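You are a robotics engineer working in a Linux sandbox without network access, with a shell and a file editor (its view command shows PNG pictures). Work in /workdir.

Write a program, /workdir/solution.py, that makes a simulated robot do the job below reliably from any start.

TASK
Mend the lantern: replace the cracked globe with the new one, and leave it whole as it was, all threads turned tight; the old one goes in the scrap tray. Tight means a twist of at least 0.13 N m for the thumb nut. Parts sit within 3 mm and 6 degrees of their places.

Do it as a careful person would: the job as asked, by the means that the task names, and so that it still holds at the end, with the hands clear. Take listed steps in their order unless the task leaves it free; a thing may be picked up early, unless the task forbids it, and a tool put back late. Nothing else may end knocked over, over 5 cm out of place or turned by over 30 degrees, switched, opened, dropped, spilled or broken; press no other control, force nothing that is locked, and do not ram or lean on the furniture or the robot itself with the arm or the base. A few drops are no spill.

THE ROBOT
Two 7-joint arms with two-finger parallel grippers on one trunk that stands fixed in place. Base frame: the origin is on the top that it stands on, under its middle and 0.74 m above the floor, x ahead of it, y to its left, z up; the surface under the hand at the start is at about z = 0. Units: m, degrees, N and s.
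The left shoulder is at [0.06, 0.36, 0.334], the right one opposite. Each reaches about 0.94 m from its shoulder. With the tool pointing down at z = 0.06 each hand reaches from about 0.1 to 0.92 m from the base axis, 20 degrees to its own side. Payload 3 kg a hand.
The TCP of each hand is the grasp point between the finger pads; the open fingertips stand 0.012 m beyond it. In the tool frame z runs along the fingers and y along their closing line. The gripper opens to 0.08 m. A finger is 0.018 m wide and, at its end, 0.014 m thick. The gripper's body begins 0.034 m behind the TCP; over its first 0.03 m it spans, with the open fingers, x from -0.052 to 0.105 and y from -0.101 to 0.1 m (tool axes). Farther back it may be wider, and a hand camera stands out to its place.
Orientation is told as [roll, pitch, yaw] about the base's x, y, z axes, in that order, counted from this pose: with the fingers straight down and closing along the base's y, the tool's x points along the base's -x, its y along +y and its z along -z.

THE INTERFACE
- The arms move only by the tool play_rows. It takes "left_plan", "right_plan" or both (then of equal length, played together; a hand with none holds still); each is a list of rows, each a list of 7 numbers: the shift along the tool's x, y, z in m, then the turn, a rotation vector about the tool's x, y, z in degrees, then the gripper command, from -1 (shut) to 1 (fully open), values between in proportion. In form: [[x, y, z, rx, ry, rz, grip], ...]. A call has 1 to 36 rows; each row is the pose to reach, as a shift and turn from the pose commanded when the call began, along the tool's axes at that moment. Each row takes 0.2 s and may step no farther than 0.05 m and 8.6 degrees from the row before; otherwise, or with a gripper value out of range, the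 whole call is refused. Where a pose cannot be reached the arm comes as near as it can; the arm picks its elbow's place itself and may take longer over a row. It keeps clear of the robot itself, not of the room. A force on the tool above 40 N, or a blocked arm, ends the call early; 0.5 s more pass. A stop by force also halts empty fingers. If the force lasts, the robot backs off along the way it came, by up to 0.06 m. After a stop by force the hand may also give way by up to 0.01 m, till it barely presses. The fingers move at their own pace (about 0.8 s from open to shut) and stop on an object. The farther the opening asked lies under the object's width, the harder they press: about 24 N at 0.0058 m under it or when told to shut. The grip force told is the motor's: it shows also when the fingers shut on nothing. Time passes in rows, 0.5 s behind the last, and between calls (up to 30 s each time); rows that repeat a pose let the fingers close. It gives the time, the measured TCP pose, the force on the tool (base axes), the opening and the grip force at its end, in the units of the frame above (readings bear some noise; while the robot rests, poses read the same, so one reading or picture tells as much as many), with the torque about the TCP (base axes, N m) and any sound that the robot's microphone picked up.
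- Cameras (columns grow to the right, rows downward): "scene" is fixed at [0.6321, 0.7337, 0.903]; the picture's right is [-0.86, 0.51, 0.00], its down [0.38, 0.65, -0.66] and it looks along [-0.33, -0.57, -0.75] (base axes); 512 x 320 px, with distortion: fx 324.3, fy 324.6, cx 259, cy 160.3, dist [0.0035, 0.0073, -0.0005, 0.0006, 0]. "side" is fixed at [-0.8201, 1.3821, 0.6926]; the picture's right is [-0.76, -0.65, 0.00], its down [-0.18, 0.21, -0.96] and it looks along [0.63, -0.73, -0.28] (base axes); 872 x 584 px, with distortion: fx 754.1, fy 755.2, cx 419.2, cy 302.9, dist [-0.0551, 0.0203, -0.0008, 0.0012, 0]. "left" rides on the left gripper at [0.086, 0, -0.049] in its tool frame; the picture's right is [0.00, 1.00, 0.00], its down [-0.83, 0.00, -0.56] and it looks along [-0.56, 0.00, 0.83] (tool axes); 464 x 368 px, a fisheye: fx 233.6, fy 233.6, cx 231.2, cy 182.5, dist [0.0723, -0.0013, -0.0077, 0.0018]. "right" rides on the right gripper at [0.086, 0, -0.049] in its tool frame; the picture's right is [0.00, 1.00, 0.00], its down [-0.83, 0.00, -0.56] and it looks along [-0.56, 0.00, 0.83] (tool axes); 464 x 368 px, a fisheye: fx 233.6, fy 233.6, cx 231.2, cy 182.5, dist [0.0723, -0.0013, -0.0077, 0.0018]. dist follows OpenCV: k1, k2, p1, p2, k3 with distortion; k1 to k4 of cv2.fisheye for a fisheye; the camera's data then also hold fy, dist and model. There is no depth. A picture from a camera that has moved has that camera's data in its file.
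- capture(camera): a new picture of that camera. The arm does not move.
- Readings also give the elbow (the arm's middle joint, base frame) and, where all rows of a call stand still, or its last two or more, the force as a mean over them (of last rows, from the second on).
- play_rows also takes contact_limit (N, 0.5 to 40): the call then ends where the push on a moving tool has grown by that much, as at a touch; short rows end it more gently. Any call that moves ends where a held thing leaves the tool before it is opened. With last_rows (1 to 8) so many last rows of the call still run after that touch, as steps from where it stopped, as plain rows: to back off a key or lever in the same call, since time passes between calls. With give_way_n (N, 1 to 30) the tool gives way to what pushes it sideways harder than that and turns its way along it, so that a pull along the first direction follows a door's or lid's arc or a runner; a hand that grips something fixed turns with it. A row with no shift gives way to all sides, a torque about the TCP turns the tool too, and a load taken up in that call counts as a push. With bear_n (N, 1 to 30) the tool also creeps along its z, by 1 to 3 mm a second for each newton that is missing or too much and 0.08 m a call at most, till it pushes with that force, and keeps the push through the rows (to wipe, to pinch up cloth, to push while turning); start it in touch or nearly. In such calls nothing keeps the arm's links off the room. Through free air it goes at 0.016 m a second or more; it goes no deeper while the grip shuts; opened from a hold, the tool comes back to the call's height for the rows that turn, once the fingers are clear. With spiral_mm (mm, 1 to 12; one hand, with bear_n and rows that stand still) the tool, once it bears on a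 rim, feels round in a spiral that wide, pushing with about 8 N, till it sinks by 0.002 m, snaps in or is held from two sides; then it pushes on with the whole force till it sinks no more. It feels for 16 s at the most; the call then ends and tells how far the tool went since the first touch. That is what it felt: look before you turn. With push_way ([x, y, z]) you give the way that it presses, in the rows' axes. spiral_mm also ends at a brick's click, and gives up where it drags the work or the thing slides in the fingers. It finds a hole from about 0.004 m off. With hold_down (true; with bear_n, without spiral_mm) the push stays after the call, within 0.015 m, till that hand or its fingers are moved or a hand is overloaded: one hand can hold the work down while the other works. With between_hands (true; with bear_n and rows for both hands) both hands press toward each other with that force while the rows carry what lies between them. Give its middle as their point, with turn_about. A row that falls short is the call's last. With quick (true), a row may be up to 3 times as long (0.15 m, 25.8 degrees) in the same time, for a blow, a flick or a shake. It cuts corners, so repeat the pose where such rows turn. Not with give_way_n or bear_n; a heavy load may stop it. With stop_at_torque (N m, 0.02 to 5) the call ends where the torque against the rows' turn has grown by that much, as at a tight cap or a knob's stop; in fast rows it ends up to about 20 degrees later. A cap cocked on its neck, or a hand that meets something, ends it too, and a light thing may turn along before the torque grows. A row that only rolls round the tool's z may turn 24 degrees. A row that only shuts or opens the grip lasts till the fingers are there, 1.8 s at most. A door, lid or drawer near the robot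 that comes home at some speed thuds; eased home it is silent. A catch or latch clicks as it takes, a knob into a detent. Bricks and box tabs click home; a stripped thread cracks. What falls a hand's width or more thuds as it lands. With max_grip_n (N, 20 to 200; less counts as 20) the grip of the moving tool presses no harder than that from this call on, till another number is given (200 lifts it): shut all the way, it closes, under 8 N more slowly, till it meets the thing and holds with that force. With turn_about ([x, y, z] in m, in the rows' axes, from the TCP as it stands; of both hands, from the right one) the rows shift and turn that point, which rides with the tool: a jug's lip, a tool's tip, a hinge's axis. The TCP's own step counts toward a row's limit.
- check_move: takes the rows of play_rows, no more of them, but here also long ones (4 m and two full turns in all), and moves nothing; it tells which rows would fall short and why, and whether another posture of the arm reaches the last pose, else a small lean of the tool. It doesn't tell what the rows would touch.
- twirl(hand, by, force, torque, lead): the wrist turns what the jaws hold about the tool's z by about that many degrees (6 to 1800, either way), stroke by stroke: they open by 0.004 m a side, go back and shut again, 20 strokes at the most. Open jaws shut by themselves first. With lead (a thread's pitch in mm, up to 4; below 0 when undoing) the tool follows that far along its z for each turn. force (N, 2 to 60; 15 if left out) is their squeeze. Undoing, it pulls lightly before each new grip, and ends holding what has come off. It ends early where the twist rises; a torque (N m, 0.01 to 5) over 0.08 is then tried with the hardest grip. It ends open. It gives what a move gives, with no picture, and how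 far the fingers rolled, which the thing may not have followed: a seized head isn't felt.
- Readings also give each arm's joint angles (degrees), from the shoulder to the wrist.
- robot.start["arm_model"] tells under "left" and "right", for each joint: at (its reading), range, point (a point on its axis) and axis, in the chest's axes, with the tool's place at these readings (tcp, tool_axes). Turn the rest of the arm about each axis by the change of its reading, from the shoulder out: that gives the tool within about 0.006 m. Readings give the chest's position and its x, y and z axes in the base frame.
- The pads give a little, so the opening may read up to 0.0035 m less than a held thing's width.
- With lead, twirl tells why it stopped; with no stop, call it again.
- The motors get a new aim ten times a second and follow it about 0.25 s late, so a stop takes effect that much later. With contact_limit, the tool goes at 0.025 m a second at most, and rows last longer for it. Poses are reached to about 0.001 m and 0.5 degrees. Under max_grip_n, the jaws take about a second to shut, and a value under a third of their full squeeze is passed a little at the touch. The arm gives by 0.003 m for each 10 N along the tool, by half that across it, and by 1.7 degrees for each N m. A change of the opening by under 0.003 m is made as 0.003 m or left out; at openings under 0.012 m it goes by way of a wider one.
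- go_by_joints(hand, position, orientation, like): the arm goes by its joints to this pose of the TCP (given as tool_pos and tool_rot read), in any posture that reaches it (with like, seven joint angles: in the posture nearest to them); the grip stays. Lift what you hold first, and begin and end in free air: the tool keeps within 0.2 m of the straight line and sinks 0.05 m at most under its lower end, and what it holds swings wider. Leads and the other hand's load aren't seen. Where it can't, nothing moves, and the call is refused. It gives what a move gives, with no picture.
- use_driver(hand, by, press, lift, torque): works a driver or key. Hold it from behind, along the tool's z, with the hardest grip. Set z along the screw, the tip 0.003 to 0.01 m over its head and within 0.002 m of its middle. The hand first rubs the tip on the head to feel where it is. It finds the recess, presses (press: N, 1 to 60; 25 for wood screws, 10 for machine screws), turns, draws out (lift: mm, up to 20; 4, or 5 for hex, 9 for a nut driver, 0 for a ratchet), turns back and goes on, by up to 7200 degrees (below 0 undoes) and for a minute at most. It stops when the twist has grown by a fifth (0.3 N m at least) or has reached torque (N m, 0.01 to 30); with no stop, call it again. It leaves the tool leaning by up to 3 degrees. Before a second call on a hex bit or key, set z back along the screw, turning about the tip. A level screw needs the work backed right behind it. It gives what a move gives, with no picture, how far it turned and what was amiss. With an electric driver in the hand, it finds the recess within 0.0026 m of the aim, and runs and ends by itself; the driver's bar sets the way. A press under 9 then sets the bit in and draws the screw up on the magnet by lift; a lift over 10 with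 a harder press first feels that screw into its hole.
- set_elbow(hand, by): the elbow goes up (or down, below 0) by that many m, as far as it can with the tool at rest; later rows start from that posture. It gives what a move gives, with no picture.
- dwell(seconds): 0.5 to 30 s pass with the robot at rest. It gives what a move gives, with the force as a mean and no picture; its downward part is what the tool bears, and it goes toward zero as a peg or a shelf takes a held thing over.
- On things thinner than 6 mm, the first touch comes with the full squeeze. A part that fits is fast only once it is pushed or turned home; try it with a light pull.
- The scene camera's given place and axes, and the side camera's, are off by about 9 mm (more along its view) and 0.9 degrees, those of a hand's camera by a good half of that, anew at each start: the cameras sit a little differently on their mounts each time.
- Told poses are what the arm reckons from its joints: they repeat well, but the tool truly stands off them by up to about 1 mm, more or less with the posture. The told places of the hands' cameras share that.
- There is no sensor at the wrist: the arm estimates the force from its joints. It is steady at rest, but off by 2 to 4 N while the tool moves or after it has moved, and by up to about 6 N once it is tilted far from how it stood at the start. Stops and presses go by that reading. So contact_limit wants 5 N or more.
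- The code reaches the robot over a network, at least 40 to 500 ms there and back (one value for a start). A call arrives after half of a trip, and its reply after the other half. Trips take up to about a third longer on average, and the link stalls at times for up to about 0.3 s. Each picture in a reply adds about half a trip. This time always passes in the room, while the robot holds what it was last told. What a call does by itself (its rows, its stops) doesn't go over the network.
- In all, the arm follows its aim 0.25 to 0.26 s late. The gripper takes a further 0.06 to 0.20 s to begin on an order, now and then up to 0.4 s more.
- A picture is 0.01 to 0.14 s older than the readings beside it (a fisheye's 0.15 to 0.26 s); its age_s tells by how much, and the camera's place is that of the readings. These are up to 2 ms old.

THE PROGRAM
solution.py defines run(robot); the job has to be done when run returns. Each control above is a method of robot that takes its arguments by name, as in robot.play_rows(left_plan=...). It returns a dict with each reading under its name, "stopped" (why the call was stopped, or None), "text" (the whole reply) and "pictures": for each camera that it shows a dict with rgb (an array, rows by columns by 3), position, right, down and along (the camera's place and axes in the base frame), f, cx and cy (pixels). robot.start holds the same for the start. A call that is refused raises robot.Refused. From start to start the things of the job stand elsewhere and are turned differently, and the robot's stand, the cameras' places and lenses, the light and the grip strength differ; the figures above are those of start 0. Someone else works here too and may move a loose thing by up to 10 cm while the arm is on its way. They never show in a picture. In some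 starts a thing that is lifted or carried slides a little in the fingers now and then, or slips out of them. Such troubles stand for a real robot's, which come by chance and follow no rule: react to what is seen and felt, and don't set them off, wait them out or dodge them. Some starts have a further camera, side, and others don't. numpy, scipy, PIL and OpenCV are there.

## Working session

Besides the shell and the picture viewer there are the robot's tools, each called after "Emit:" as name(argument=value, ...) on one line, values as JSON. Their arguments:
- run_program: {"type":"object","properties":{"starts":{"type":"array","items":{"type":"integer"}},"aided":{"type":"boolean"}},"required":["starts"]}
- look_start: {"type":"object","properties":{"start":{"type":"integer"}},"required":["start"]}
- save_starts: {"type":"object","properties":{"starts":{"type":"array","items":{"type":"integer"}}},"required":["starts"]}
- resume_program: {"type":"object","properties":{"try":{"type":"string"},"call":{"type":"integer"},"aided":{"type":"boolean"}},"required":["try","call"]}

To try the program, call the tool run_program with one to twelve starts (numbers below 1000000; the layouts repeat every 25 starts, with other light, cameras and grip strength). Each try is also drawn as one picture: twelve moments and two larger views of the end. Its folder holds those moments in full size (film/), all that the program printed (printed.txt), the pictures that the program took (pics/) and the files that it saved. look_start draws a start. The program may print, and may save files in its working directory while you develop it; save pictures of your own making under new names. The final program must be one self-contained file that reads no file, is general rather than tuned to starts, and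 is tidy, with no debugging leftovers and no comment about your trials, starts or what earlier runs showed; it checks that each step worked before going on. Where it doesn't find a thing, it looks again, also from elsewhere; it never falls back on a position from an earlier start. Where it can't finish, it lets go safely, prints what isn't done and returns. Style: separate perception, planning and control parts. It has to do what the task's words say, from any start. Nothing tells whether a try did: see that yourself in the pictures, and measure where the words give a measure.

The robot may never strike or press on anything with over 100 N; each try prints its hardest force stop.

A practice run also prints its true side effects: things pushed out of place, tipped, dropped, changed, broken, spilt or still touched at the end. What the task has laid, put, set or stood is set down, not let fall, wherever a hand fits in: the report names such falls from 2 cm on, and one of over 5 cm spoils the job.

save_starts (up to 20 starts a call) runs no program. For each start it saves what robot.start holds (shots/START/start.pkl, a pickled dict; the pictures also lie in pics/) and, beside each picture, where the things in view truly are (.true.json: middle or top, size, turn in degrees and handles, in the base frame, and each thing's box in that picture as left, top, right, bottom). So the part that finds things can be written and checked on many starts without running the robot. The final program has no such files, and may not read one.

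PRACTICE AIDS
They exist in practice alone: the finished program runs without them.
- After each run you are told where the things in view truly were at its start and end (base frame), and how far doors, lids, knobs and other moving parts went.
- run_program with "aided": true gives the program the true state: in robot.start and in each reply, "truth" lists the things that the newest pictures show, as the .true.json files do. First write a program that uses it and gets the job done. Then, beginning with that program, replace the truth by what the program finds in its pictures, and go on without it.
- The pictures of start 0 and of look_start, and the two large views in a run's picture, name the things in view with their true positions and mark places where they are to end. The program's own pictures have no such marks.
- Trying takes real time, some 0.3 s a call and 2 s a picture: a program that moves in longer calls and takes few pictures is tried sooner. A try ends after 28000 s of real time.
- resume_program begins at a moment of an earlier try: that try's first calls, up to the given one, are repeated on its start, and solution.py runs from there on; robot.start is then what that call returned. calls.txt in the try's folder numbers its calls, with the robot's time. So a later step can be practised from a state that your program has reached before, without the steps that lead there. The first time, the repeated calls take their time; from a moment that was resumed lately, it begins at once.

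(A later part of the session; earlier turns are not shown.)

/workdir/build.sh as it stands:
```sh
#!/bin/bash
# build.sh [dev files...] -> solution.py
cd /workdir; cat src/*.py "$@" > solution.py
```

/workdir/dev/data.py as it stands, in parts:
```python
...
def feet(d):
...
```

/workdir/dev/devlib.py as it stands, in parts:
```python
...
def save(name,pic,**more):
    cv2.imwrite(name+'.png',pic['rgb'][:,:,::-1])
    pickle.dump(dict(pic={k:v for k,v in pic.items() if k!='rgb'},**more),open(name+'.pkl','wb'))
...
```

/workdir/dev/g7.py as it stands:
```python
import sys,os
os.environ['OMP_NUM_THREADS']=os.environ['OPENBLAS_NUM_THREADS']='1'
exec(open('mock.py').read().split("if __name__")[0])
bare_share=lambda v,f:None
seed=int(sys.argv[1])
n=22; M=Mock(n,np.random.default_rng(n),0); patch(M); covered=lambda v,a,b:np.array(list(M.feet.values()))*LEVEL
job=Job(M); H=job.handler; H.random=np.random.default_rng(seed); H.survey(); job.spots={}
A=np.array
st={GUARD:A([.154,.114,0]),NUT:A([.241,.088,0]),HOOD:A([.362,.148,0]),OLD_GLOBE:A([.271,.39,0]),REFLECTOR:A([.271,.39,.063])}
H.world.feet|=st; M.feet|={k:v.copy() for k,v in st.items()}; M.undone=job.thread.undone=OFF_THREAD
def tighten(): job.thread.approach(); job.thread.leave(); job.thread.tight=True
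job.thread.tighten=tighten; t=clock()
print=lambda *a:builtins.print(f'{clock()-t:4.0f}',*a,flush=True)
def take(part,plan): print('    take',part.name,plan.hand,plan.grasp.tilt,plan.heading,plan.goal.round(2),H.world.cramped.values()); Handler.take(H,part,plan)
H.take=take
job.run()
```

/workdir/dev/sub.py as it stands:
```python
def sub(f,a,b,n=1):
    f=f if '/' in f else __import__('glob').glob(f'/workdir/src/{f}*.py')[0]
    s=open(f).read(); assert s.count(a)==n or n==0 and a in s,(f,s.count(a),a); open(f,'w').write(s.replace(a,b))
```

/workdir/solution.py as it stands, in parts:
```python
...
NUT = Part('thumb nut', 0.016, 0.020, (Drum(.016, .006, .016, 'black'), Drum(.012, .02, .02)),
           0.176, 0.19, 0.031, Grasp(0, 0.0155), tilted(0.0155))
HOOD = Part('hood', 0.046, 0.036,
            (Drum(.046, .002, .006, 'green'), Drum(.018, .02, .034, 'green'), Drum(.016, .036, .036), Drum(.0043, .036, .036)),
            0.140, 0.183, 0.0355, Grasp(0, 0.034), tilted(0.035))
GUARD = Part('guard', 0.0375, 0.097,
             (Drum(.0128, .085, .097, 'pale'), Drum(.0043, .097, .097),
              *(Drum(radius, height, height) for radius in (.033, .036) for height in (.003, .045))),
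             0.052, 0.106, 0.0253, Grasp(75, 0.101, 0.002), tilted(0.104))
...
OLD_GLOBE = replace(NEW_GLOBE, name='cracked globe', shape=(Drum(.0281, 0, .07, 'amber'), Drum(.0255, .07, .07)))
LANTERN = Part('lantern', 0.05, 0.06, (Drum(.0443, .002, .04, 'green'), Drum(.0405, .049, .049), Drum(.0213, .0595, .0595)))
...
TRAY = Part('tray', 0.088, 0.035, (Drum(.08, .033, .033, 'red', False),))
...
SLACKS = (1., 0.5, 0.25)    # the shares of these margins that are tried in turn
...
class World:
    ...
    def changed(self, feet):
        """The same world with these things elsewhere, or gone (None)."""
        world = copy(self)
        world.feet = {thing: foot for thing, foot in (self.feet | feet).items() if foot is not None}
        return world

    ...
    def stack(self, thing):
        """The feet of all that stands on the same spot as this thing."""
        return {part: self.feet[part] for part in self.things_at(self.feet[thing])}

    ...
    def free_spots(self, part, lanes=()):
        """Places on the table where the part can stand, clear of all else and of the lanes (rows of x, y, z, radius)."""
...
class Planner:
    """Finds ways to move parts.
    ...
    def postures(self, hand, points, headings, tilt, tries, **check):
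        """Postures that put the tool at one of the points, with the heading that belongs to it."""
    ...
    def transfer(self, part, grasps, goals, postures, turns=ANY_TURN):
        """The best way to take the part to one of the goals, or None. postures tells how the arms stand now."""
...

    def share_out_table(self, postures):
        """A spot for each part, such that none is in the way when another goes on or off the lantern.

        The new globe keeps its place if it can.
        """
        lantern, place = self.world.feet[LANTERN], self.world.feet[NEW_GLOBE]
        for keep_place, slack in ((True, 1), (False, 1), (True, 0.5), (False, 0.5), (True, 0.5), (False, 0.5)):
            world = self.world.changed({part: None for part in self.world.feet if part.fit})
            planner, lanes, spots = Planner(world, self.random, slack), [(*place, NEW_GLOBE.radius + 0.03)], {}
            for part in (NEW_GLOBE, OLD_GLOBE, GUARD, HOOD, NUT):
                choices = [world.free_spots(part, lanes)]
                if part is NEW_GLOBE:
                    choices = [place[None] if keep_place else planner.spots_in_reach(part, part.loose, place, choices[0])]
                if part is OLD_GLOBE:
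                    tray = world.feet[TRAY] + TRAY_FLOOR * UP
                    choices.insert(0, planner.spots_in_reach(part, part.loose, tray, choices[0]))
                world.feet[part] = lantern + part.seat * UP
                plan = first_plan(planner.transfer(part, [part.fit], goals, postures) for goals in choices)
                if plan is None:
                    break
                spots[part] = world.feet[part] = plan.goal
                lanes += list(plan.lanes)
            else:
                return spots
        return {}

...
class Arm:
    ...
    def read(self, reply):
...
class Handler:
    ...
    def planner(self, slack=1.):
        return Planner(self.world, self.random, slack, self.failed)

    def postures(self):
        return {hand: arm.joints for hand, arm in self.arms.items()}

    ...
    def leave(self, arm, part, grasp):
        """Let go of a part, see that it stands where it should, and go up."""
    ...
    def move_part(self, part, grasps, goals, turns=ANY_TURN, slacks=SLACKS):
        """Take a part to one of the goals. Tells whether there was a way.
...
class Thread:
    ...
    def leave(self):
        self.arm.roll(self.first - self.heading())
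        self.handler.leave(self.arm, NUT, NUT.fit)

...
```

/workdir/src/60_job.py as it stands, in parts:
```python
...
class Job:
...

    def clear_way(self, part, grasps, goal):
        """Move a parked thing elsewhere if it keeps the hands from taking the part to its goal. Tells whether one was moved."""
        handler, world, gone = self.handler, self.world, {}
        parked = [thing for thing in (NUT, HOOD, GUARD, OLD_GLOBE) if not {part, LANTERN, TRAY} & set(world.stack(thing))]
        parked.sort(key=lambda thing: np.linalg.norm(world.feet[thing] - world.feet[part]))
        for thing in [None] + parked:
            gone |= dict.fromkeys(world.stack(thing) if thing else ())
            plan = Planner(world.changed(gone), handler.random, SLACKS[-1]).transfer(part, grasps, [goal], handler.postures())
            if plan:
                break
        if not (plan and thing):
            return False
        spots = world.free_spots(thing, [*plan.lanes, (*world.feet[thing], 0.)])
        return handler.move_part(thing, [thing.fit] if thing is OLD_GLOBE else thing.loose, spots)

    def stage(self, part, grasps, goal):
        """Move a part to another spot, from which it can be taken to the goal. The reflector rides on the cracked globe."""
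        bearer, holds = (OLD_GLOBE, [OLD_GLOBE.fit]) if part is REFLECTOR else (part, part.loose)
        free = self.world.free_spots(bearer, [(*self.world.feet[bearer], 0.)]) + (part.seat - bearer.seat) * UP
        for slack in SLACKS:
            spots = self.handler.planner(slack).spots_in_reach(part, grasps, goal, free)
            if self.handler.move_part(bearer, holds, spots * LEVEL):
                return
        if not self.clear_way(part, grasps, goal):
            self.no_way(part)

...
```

```bash
cd /workdir/dev; python3 - <<'E'
from sub import sub
s=open('/workdir/src/60_job.py').read()
old=s[s.index("    def clear_way("):s.index("    def stage(")]
sub('60',old,'''    def clear_way(self, part, grasps, goal):
        """Move a parked thing elsewhere if it bars the part's way to the goal. Tells whether one was moved."""
        thing, lanes = self.handler.planner(SLACKS[-1]).obstacle(part, grasps, goal, self.handler.postures())
        if thing is None:
            return False
        spots = self.world.free_spots(thing, [*lanes, (*self.world.feet[thing], 0.)])
        return self.handler.move_part(thing, [thing.fit] if thing is OLD_GLOBE else thing.loose, spots)

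''')
sub('40','''    def share_out_table(self, postures):
''','''    def obstacle(self, part, grasps, goal, postures):
        """The parked thing that keeps the hands from taking the part to the goal, if any, and the lanes that it has to leave."""
        world, gone = self.world, {}
        parked = [thing for thing in (NUT, HOOD, GUARD, OLD_GLOBE) if not {part, LANTERN, TRAY} & set(world.stack(thing))]
        for thing in [None] + sorted(parked, key=lambda thing: np.linalg.norm(world.feet[thing] - world.feet[part])):
            gone |= dict.fromkeys(world.stack(thing) if thing else ())
            plan = Planner(world.changed(gone), self.random, self.slack).transfer(part, grasps, [goal], postures)
            if plan:
                return thing, plan.lanes
        return None, ()

    def share_out_table(self, postures):
''')
E
awk 'length>130' ../src/*.py; timeout 100 python3 g7.py 2; cd ..; ./build.sh; python3 -m py_compile solution.py && cp solution.py old/solution_ctx13_a.py; diff old/solution_ctx12_c.py solution.py; python3 -m pyflakes solution.py 2>&1 | head; grep -nE "open\(|truth|imwrite|pickle|\.save" solution.py
```

```text
   0 put on the new globe
  22   there is no way to move the new globe
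  22 put on the new globe
  57     take guard right 0 285.0 [ 0.39 -0.09  0.  ] dict_values([0.012])
  58 put on the new globe
  60     take new globe left 75 105.0 [0.24 0.22 0.05] dict_values([0.012])
  60 put on the reflector
  62     take reflector left 75 225.0 [0.24 0.22 0.12] dict_values([])
  62 put the cracked globe in the tray
  67     take cracked globe right -25 345.0 [ 0.17 -0.08  0.  ] dict_values([])
  68 put on the guard
  71     take guard right 75 105.0 [0.24 0.22 0.05] dict_values([])
  71 put on the hood
  76     take hood right 0 300.0 [0.24 0.22 0.14] dict_values([])
  76 put on the thumb nut
  78     take thumb nut right 0 300.0 [0.24 0.22 0.18] dict_values([])
  79 The lantern is mended.
1128a1129,1139
>     def obstacle(self, part, grasps, goal, postures):
>         """The parked thing that keeps the hands from taking the part to the goal, if any, and the lanes that it has to leave."""
>         world, gone = self.world, {}
>         parked = [thing for thing in (NUT, HOOD, GUARD, OLD_GLOBE) if not {part, LANTERN, TRAY} & set(world.stack(thing))]
>         for thing in [None] + sorted(parked, key=lambda thing: np.linalg.norm(world.feet[thing] - world.feet[part])):
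>             gone |= dict.fromkeys(world.stack(thing) if thing else ())
>             plan = Planner(world.changed(gone), self.random, self.slack).transfer(part, grasps, [goal], postures)
>             if plan:
>                 return thing, plan.lanes
>         return None, ()
> 
2003a2015,2022
>     def clear_way(self, part, grasps, goal):
>         """Move a parked thing elsewhere if it bars the part's way to the goal. Tells whether one was moved."""
>         thing, lanes = self.handler.planner(SLACKS[-1]).obstacle(part, grasps, goal, self.handler.postures())
>         if thing is None:
>             return False
>         spots = self.world.free_spots(thing, [*lanes, (*self.world.feet[thing], 0.)])
>         return self.handler.move_part(thing, [thing.fit] if thing is OLD_GLOBE else thing.loose, spots)
> 
2012c2031,2032
<         self.no_way(part)
---
>         if not self.clear_way(part, grasps, goal):
>             self.no_way(part)
python3.13: No module named pyflakes
```

Emit:
run_program(starts=[1097,1122,1108,1109,1110,1111,1112,1113,1114,1115,1116,1117])

```text
start 1097: the program ran to its end; ended at 1115 s after 679 calls; force stops 0; side effects: none; picture: runs/108_start1097/film.png
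truly, at the start (base frame, m): lantern base middle [0.237, 0.213, 0.095], turned -145.0 degrees; new globe middle [0.077, 0.229, 0.035], turned -170.0 degrees; wire guard middle [0.239, 0.215, 0.101], turned -145.0 degrees; lantern hood middle [0.239, 0.215, 0.158], turned -145.0 degrees; thumb nut middle [0.239, 0.215, 0.186], turned -145.0 degrees; cracked globe middle [0.239, 0.215, 0.087], turned -145.0 degrees; lamp scrap top [0.168, -0.078, 0.004], turned -66.0 degrees; lamp cells box middle [0.6, -0.29, 0.035], turned -92.0 degrees; leaflet middle [0.587, 0.295, 0.133], turned -90.0 degrees
truly, at the end (base frame, m): lantern base middle [0.228, 0.229, 0.095], turned -150.0 degrees; new globe middle [0.231, 0.231, 0.087], turned 165.0 degrees; wire guard middle [0.231, 0.23, 0.1], turned -153.0 degrees; lantern hood middle [0.231, 0.23, 0.158], turned 169.0 degrees; thumb nut middle [0.23, 0.23, 0.186], turned 27.0 degrees; cracked globe middle [0.164, -0.08, 0.039], turned -95.0 degrees; lamp scrap top [0.168, -0.078, 0.004], turned -66.0 degrees
find the things and mend the lantern
undo the thumb nut
take off the thumb nut
take off the hood
take off the guard
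take off the cracked globe
put on the new globe
put on the new globe
put on the reflector
put the cracked globe in the tray
put on the guard
put on the hood
put on the thumb nut
tighten the thumb nut
  the last five strokes took a mean twist of 0.18 N m, the firmest 0.21 N m
The lantern is mended.

start 1122: the program ran to its end; ended at 1037 s after 671 calls; force stops 0; side effects: none; picture: runs/108_start1122/film.png
truly, at the start (base frame, m): lantern base middle [0.237, 0.213, 0.095], turned -145.0 degrees; new globe middle [0.077, 0.229, 0.035], turned -170.0 degrees; wire guard middle [0.239, 0.215, 0.101], turned -145.0 degrees; lantern hood middle [0.239, 0.215, 0.158], turned -145.0 degrees; thumb nut middle [0.239, 0.215, 0.186], turned -145.0 degrees; cracked globe middle [0.239, 0.215, 0.087], turned -145.0 degrees; lamp scrap top [0.168, -0.078, 0.004], turned -66.0 degrees; lamp cells box middle [0.6, -0.29, 0.035], turned -92.0 degrees; leaflet middle [0.587, 0.295, 0.133], turned -90.0 degrees
truly, at the end (base frame, m): lantern base middle [0.239, 0.209, 0.095], turned -153.0 degrees; new globe middle [0.242, 0.21, 0.087], turned -107.0 degrees; lantern reflector middle [0.242, 0.21, 0.125], turned -139.0 degrees; wire guard middle [0.242, 0.21, 0.1], turned -159.0 degrees; lantern hood middle [0.242, 0.21, 0.158], turned -154.0 degrees; thumb nut middle [0.241, 0.21, 0.186], turned 36.0 degrees; cracked globe middle [0.162, -0.078, 0.039], turned -140.0 degrees; lamp scrap top [0.168, -0.078, 0.004], turned -66.0 degrees
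find the things and mend the lantern
undo the thumb nut
take off the thumb nut
take off the hood
take off the guard
take off the cracked globe
put on the new globe
put on the new globe
put on the reflector
put the cracked globe in the tray
put on the guard
put on the hood
put on the thumb nut
tighten the thumb nut
  the last five strokes took a mean twist of 0.18 N m, the firmest 0.23 N m
The lantern is mended.

start 1108: the program ran to its end; ended at 1660 s after 1124 calls; force stops 0; side effects: none; picture: runs/108_start1108/film.png
truly, at the start (base frame, m): lantern base middle [0.022, 0.207, 0.095], turned -79.0 degrees; new globe middle [0.184, 0.235, 0.035], turned 46.0 degrees; wire guard middle [0.022, 0.21, 0.101], turned -79.0 degrees; lantern hood middle [0.022, 0.21, 0.158], turned -79.0 degrees; thumb nut middle [0.022, 0.21, 0.186], turned -79.0 degrees; cracked globe middle [0.022, 0.21, 0.087], turned -79.0 degrees; lamp scrap top [0.175, 0.032, 0.004], turned -174.0 degrees; leaflet middle [0.407, 0.547, 0.133], turned -78.0 degrees; spare globes box middle [0.55, 0.0, 0.045], turned -89.0 degrees
truly, at the end (base frame, m): lantern base middle [-0.007, 0.207, 0.095], turned -110.0 degrees; new globe middle [-0.006, 0.21, 0.087], turned -59.0 degrees; lantern reflector middle [-0.006, 0.21, 0.125], turned -109.0 degrees; wire guard middle [-0.006, 0.21, 0.1], turned -114.0 degrees; lantern hood middle [-0.006, 0.21, 0.158], turned -81.0 degrees; thumb nut middle [-0.006, 0.21, 0.186], turned 158.0 degrees; cracked globe middle [0.174, 0.03, 0.039], turned -81.0 degrees; lamp scrap top [0.175, 0.032, 0.004], turned -174.0 degrees
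find the things and mend the lantern
undo the thumb nut
take off the thumb nut
take off the hood
take off the guard
take off the cracked globe
put on the new globe
put on the reflector
put the cracked globe in the tray
put on the guard
put on the hood
put on the thumb nut
tighten the thumb nut
  the right arm did not get to its posture: it took another
tighten the thumb nut
  go_by_joints was refused: it found no way there; nothing moved
tighten the thumb nut
  there is no way for the right arm
tighten the thumb nut
  the last five strokes took a mean twist of 0.22 N m, the firmest 0.25 N m
set the lantern back
  the way of the right hand is not free
The lantern is mended.

start 1109: the program ran to its end; ended at 1150 s after 645 calls; force stops 0; side effects: none; picture: runs/108_start1109/film.png
truly, at the start (base frame, m): lantern base middle [0.075, 0.148, 0.095], turned -129.0 degrees; new globe middle [0.191, 0.014, 0.035], turned -141.0 degrees; lantern reflector middle [0.077, 0.15, 0.126], turned -129.0 degrees; wire guard middle [0.077, 0.15, 0.101], turned -129.0 degrees; lantern hood middle [0.077, 0.15, 0.158], turned -129.0 degrees; thumb nut middle [0.077, 0.15, 0.186], turned -129.0 degrees; cracked globe middle [0.077, 0.15, 0.087], turned -129.0 degrees; lamp scrap top [0.184, -0.205, 0.004], turned -70.0 degrees; leaflet middle [0.401, 0.332, 0.133], turned -106.0 degrees; spare globes box middle [0.55, -0.05, 0.045], turned -89.0 degrees
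truly, at the end (base frame, m): lantern base middle [0.078, 0.15, 0.095], turned -131.0 degrees; new globe middle [0.08, 0.152, 0.087], turned -155.0 degrees; lantern reflector middle [0.08, 0.152, 0.125], turned -132.0 degrees; wire guard middle [0.08, 0.152, 0.1], turned -134.0 degrees; lantern hood middle [0.08, 0.152, 0.158], turned -137.0 degrees; thumb nut middle [0.08, 0.152, 0.186], turned 33.0 degrees; cracked globe middle [0.186, -0.204, 0.039], turned -27.0 degrees; lamp scrap top [0.184, -0.205, 0.004], turned -70.0 degrees
find the things and mend the lantern
undo the thumb nut
take off the thumb nut
take off the hood
take off the guard
take off the cracked globe
put on the new globe
put on the reflector
put the cracked globe in the tray
put on the guard
put on the hood
put on the thumb nut
tighten the thumb nut
  the last five strokes took a mean twist of 0.19 N m, the firmest 0.23 N m
The lantern is mended.

start 1110: the program ran to its end; ended at 1019 s after 643 calls; force stops 0; side effects: none; picture: runs/108_start1110/film.png
truly, at the start (base frame, m): lantern base middle [0.179, 0.098, 0.095], turned -153.0 degrees; new globe middle [0.131, -0.081, 0.035], turned -10.0 degrees; wire guard middle [0.181, 0.099, 0.101], turned -153.0 degrees; lantern hood middle [0.181, 0.099, 0.158], turned -153.0 degrees; thumb nut middle [0.181, 0.099, 0.186], turned -153.0 degrees; cracked globe middle [0.181, 0.099, 0.087], turned -153.0 degrees; lamp scrap top [0.218, -0.263, 0.004], turned -127.0 degrees; leaflet middle [0.588, 0.44, 0.133], turned -82.0 degrees; lamp cells box middle [0.65, -0.34, 0.035], turned -92.0 degrees; spare globes box middle [0.65, -0.1, 0.045], turned -89.0 degrees
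truly, at the end (base frame, m): lantern base middle [0.178, 0.097, 0.095], turned 172.0 degrees; new globe middle [0.182, 0.097, 0.087], turned -87.0 degrees; lantern reflector middle [0.182, 0.096, 0.125], turned 157.0 degrees; wire guard middle [0.181, 0.097, 0.1], turned 169.0 degrees; lantern hood middle [0.181, 0.097, 0.158], turned 169.0 degrees; thumb nut middle [0.181, 0.096, 0.186], turned 17.0 degrees; cracked globe middle [0.212, -0.261, 0.039], turned -142.0 degrees; lamp scrap top [0.218, -0.263, 0.004], turned -127.0 degrees
find the things and mend the lantern
undo the thumb nut
take off the thumb nut
take off the hood
take off the guard
take off the cracked globe
put on the new globe
put on the reflector
put the cracked globe in the tray
put on the guard
put on the hood
put on the thumb nut
tighten the thumb nut
  the last five strokes took a mean twist of 0.15 N m, the firmest 0.25 N m
set the lantern back
  the way of the right hand is not free
The lantern is mended.

start 1111: the program ran to its end; ended at 1014 s after 659 calls; force stops 0; side effects: none; picture: runs/108_start1111/film.png
truly, at the start (base frame, m): lantern base middle [0.325, -0.247, 0.095], turned -65.0 degrees; new globe middle [0.183, -0.146, 0.035], turned -74.0 degrees; lantern reflector middle [0.324, -0.244, 0.126], turned -65.0 degrees; wire guard middle [0.324, -0.244, 0.101], turned -65.0 degrees; lantern hood middle [0.324, -0.244, 0.158], turned -65.0 degrees; thumb nut middle [0.324, -0.244, 0.186], turned -65.0 degrees; cracked globe middle [0.324, -0.244, 0.087], turned -65.0 degrees; lamp scrap top [0.246, -0.45, 0.004], turned -85.0 degrees; leaflet middle [0.553, 0.024, 0.133], turned -88.0 degrees; scrap tray middle [0.246, -0.45, 0.018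], turned -85.0 degrees
truly, at the end (base frame, m): lantern base middle [0.313, -0.246, 0.095], turned -74.0 degrees; new globe middle [0.313, -0.243, 0.087], turned -73.0 degrees; lantern reflector middle [0.313, -0.243, 0.125], turned -74.0 degrees; wire guard middle [0.313, -0.243, 0.1], turned -76.0 degrees; lantern hood middle [0.312, -0.243, 0.158], turned -77.0 degrees; thumb nut middle [0.312, -0.243, 0.186], turned 86.0 degrees; cracked globe middle [0.245, -0.453, 0.039], turned -29.0 degrees; lamp scrap top [0.246, -0.45, 0.004], turned -85.0 degrees; line spool middle [0.26, 0.92, 0.029], turned -90.0 degrees
find the things and mend the lantern
undo the thumb nut
take off the thumb nut
take off the hood
take off the guard
  the right hand did not get there: stopped in row 4 (right hand): the held thing left the tool; the commanded pose is now the measured one
look for the guard
take off the guard
take off the cracked globe
put on the new globe
put on the reflector
put the cracked globe in the tray
put on the guard
put on the hood
put on the thumb nut
tighten the thumb nut
  the last five strokes took a mean twist of 0.21 N m, the firmest 0.24 N m
The lantern is mended.

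start 1112: the program ran to its end; ended at 1084 s after 642 calls; force stops 0; side effects: none; picture: runs/108_start1112/film.png
truly, at the start (base frame, m): lantern base middle [0.106, 0.137, 0.095], turned -134.0 degrees; new globe middle [0.173, -0.004, 0.035], turned 137.0 degrees; wire guard middle [0.108, 0.139, 0.101], turned -134.0 degrees; lantern hood middle [0.108, 0.139, 0.158], turned -134.0 degrees; thumb nut middle [0.108, 0.139, 0.186], turned -134.0 degrees; cracked globe middle [0.108, 0.139, 0.087], turned -134.0 degrees; lamp scrap top [0.16, -0.164, 0.004], turned -113.0 degrees; leaflet middle [0.511, 0.472, 0.133], turned -95.0 degrees; spare globes box middle [0.6, -0.05, 0.045], turned -89.0 degrees
truly, at the end (base frame, m): lantern base middle [0.115, 0.149, 0.095], turned -150.0 degrees; new globe middle [0.118, 0.15, 0.087], turned 104.0 degrees; wire guard middle [0.117, 0.15, 0.1], turned -156.0 degrees; lantern hood middle [0.118, 0.15, 0.158], turned -91.0 degrees; thumb nut middle [0.118, 0.151, 0.186], turned 29.0 degrees; cracked globe middle [0.158, -0.164, 0.039], turned -132.0 degrees; lamp scrap top [0.16, -0.164, 0.004], turned -113.0 degrees
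find the things and mend the lantern
undo the thumb nut
take off the thumb nut
take off the hood
take off the guard
take off the cracked globe
put on the new globe
put on the reflector
put the cracked globe in the tray
put on the guard
put on the hood
put on the thumb nut
tighten the thumb nut
  the last five strokes took a mean twist of 0.19 N m, the firmest 0.25 N m
The lantern is mended.

start 1113: the program ran to its end; ended at 1252 s after 771 calls; force stops 0; side effects: none; picture: runs/108_start1113/film.png
truly, at the start (base frame, m): lantern base middle [0.124, 0.085, 0.095], turned -126.0 degrees; new globe middle [0.211, 0.202, 0.035], turned -70.0 degrees; wire guard middle [0.126, 0.087, 0.101], turned -126.0 degrees; lantern hood middle [0.126, 0.087, 0.158], turned -126.0 degrees; thumb nut middle [0.126, 0.087, 0.186], turned -126.0 degrees; cracked globe middle [0.126, 0.087, 0.087], turned -126.0 degrees; lamp scrap top [0.17, -0.106, 0.004], turned -65.0 degrees; leaflet middle [0.409, 0.421, 0.133], turned -83.0 degrees; spare globes box middle [0.55, 0.0, 0.045], turned -89.0 degrees
truly, at the end (base frame, m): lantern base middle [0.13, 0.096, 0.095], turned -178.0 degrees; new globe middle [0.133, 0.096, 0.087], turned 159.0 degrees; lantern reflector middle [0.133, 0.096, 0.125], turned 169.0 degrees; wire guard middle [0.133, 0.096, 0.1], turned -177.0 degrees; lantern hood middle [0.133, 0.096, 0.158], turned 177.0 degrees; thumb nut middle [0.133, 0.096, 0.186], turned -10.0 degrees; cracked globe middle [0.167, -0.109, 0.039], turned -122.0 degrees; lamp scrap top [0.17, -0.106, 0.004], turned -65.0 degrees
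find the things and mend the lantern
undo the thumb nut
take off the thumb nut
take off the hood
take off the guard
take off the cracked globe
put on the new globe
put on the new globe
  the right hand did not get there: stopped in row 4 (right hand): the held thing left the tool; the commanded pose is now the measured one
look for the new globe
stand the new globe up
look for the new globe
put on the new globe
put on the reflector
put the cracked globe in the tray
put on the guard
put on the hood
put on the thumb nut
tighten the thumb nut
  the last five strokes took a mean twist of 0.19 N m, the firmest 0.33 N m
The lantern is mended.

start 1114: the program ran to its end; ended at 1084 s after 650 calls; force stops 0; side effects: none; picture: runs/108_start1114/film.png
truly, at the start (base frame, m): lantern base middle [0.125, 0.143, 0.095], turned -97.0 degrees; new globe middle [0.141, -0.032, 0.035], turned -145.0 degrees; lantern reflector middle [0.125, 0.146, 0.126], turned -97.0 degrees; wire guard middle [0.125, 0.146, 0.101], turned -97.0 degrees; lantern hood middle [0.125, 0.146, 0.158], turned -97.0 degrees; thumb nut middle [0.125, 0.146, 0.186], turned -97.0 degrees; cracked globe middle [0.125, 0.146, 0.087], turned -97.0 degrees; lamp scrap top [0.255, -0.236, 0.004], turned -101.0 degrees; spare globes box middle [0.6, -0.15, 0.045], turned -89.0 degrees; leaflet middle [0.444, 0.378, 0.133], turned -94.0 degrees
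truly, at the end (base frame, m): lantern base middle [0.125, 0.142, 0.095], turned -97.0 degrees; new globe middle [0.125, 0.145, 0.087], turned 145.0 degrees; wire guard middle [0.125, 0.144, 0.101], turned -93.0 degrees; lantern hood middle [0.125, 0.145, 0.158], turned -95.0 degrees; thumb nut middle [0.126, 0.145, 0.186], turned 57.0 degrees; cracked globe middle [0.252, -0.234, 0.039], turned -101.0 degrees; lamp scrap top [0.255, -0.236, 0.004], turned -101.0 degrees
find the things and mend the lantern
undo the thumb nut
take off the thumb nut
take off the hood
take off the guard
take off the cracked globe
put on the new globe
put on the reflector
put the cracked globe in the tray
put on the guard
put on the hood
put on the thumb nut
tighten the thumb nut
  the last five strokes took a mean twist of 0.25 N m, the firmest 0.31 N m
set the lantern back
The lantern is mended.

start 1115: the program ran to its end; ended at 1212 s after 924 calls; force stops 0; side effects: none; picture: runs/108_start1115/film.png
truly, at the start (base frame, m): lantern base middle [0.047, 0.186, 0.095], turned -103.0 degrees; new globe middle [0.225, 0.073, 0.035], turned 104.0 degrees; wire guard middle [0.048, 0.188, 0.101], turned -103.0 degrees; lantern hood middle [0.048, 0.188, 0.158], turned -103.0 degrees; thumb nut middle [0.048, 0.188, 0.186], turned -103.0 degrees; cracked globe middle [0.048, 0.188, 0.087], turned -103.0 degrees; lamp scrap top [0.13, -0.183, 0.004], turned -71.0 degrees; leaflet middle [0.467, 0.325, 0.133], turned -74.0 degrees; lamp cells box middle [0.55, -0.29, 0.035], turned -92.0 degrees
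truly, at the end (base frame, m): lantern base middle [0.06, 0.2, 0.095], turned -131.0 degrees; new globe middle [0.062, 0.202, 0.087], turned 71.0 degrees; wire guard middle [0.062, 0.202, 0.1], turned -134.0 degrees; lantern hood middle [0.063, 0.202, 0.158], turned -135.0 degrees; thumb nut middle [0.062, 0.202, 0.186], turned 43.0 degrees; cracked globe middle [0.126, -0.183, 0.039], turned -85.0 degrees; lamp scrap top [0.13, -0.183, 0.004], turned -71.0 degrees
find the things and mend the lantern
undo the thumb nut
take off the thumb nut
take off the hood
take off the guard
take off the cracked globe
put on the new globe
put on the reflector
put the cracked globe in the tray
put on the guard
put on the hood
put on the thumb nut
tighten the thumb nut
  there is no way for the right arm
tighten the thumb nut
  the last five strokes took a mean twist of 0.23 N m, the firmest 0.31 N m
The lantern is mended.

start 1116: the program ran to its end; ended at 918 s after 627 calls; force stops 0; side effects: none; picture: runs/108_start1116/film.png
truly, at the start (base frame, m): lantern base middle [0.131, -0.125, 0.095], turned -84.0 degrees; new globe middle [0.358, -0.354, 0.035], turned 97.0 degrees; wire guard middle [0.131, -0.122, 0.101], turned -84.0 degrees; lantern hood middle [0.131, -0.122, 0.158], turned -84.0 degrees; thumb nut middle [0.131, -0.122, 0.186], turned -84.0 degrees; cracked globe middle [0.131, -0.122, 0.087], turned -84.0 degrees; lamp scrap top [0.143, -0.551, 0.004], turned -125.0 degrees; leaflet middle [0.504, 0.167, 0.133], turned -71.0 degrees; spare globes box middle [0.65, -0.4, 0.045], turned -89.0 degrees; lamp cells box middle [0.65, -0.64, 0.035], turned -92.0 degrees
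truly, at the end (base frame, m): lantern base middle [0.121, -0.127, 0.095], turned -94.0 degrees; new globe middle [0.121, -0.125, 0.087], turned 65.0 degrees; lantern reflector middle [0.121, -0.125, 0.125], turned -65.0 degrees; wire guard middle [0.121, -0.125, 0.1], turned -96.0 degrees; lantern hood middle [0.121, -0.125, 0.158], turned -97.0 degrees; thumb nut middle [0.121, -0.124, 0.186], turned 93.0 degrees; cracked globe middle [0.139, -0.552, 0.039], turned -77.0 degrees; lamp scrap top [0.143, -0.551, 0.004], turned -125.0 degrees; line spool middle [0.26, 0.92, 0.029], turned -90.0 degrees; scrap tray middle [0.143, -0.551, 0.018], turned -125.0 degrees
find the things and mend the lantern
undo the thumb nut
take off the thumb nut
take off the hood
take off the guard
take off the cracked globe
put on the new globe
put on the reflector
put the cracked globe in the tray
put on the guard
put on the hood
put on the thumb nut
tighten the thumb nut
  the last five strokes took a mean twist of 0.21 N m, the firmest 0.30 N m
The lantern is mended.

start 1117: the program ran to its end; ended at 1283 s after 657 calls; force stops 0; side effects: none; picture: runs/108_start1117/film.png
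truly, at the start (base frame, m): lantern base middle [0.191, 0.092, 0.095], turned -56.0 degrees; new globe middle [0.217, 0.228, 0.035], turned -72.0 degrees; lantern reflector middle [0.189, 0.094, 0.126], turned -56.0 degrees; wire guard middle [0.189, 0.094, 0.101], turned -56.0 degrees; lantern hood middle [0.189, 0.094, 0.158], turned -56.0 degrees; thumb nut middle [0.189, 0.094, 0.186], turned -56.0 degrees; cracked globe middle [0.189, 0.094, 0.087], turned -56.0 degrees; lamp scrap top [0.16, -0.065, 0.004], turned -173.0 degrees; leaflet middle [0.437, 0.522, 0.133], turned -70.0 degrees; spare globes box middle [0.6, -0.05, 0.045], turned -89.0 degrees; lamp cells box middle [0.6, -0.29, 0.035], turned -92.0 degrees
truly, at the end (base frame, m): lantern base middle [0.19, 0.093, 0.095], turned -47.0 degrees; new globe middle [0.188, 0.094, 0.087], turned -116.0 degrees; lantern reflector middle [0.188, 0.094, 0.125], turned -108.0 degrees; wire guard middle [0.188, 0.094, 0.1], turned -49.0 degrees; lantern hood middle [0.188, 0.094, 0.158], turned -49.0 degrees; thumb nut middle [0.188, 0.095, 0.186], turned 74.0 degrees; cracked globe middle [0.159, -0.06, 0.039], turned -19.0 degrees; lamp scrap top [0.16, -0.065, 0.004], turned -173.0 degrees
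find the things and mend the lantern
undo the thumb nut
take off the thumb nut
take off the hood
take off the guard
take off the cracked globe
put on the new globe
put on the reflector
put the cracked globe in the tray
put on the guard
put on the hood
put on the thumb nut
tighten the thumb nut
  the last five strokes took a mean twist of 0.15 N m, the firmest 0.19 N m
set the lantern back
The lantern is mended.
```

```bash
cd /workdir; cmp solution.py runs/108_start1117/solution.py && echo "same as tried"; python3 - <<'E'
import glob
from PIL import Image, ImageDraw
ds=sorted(glob.glob('runs/108_*'))
M=Image.new('RGB',(3*512,4*320))
for i,d in enumerate(ds):
    im=Image.open(sorted(glob.glob(d+'/film/*.png'))[-1]).convert('RGB').resize((512,320))
    D=ImageDraw.Draw(im); D.rectangle((0,0,40,14),fill='black'); D.text((3,1),d[-4:],fill='yellow')
    M.paste(im,(i%3*512,i//3*320))
M.save('pics/ends_108.png')
E
```

```text
same as tried
```

View /workdir/pics/ends_108.png

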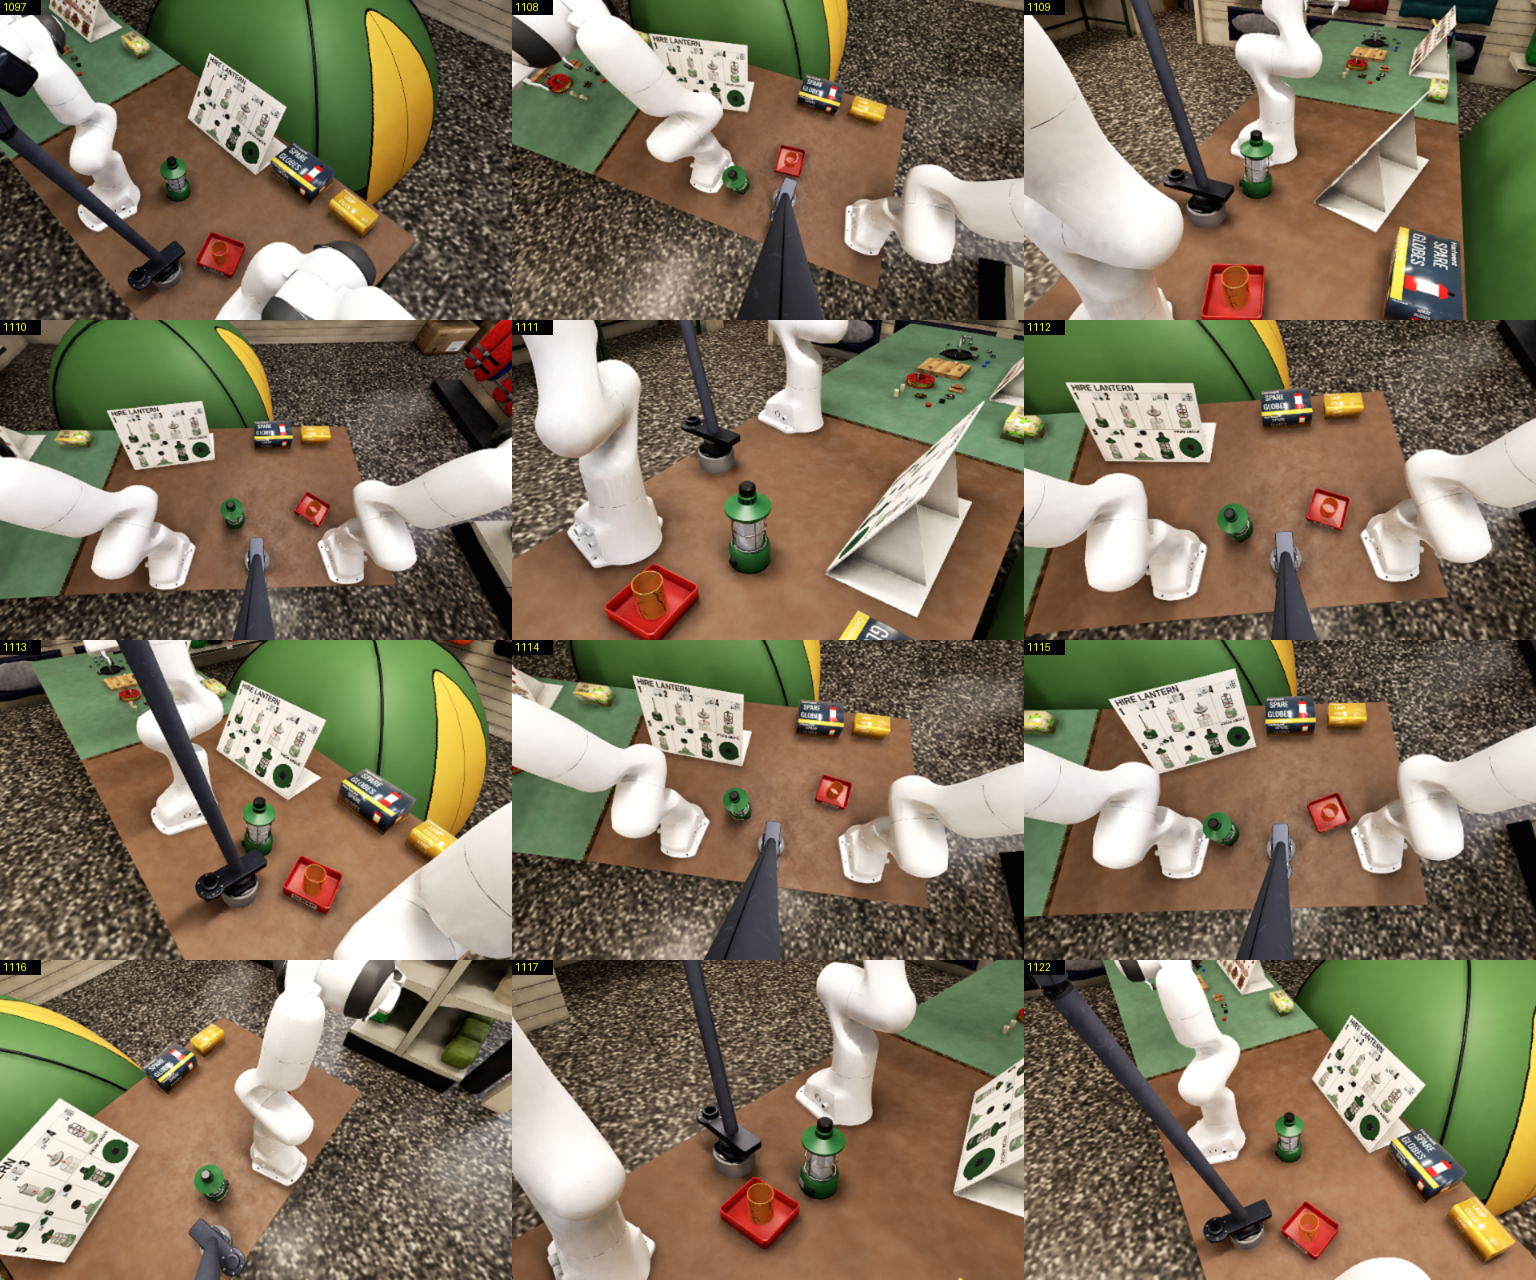

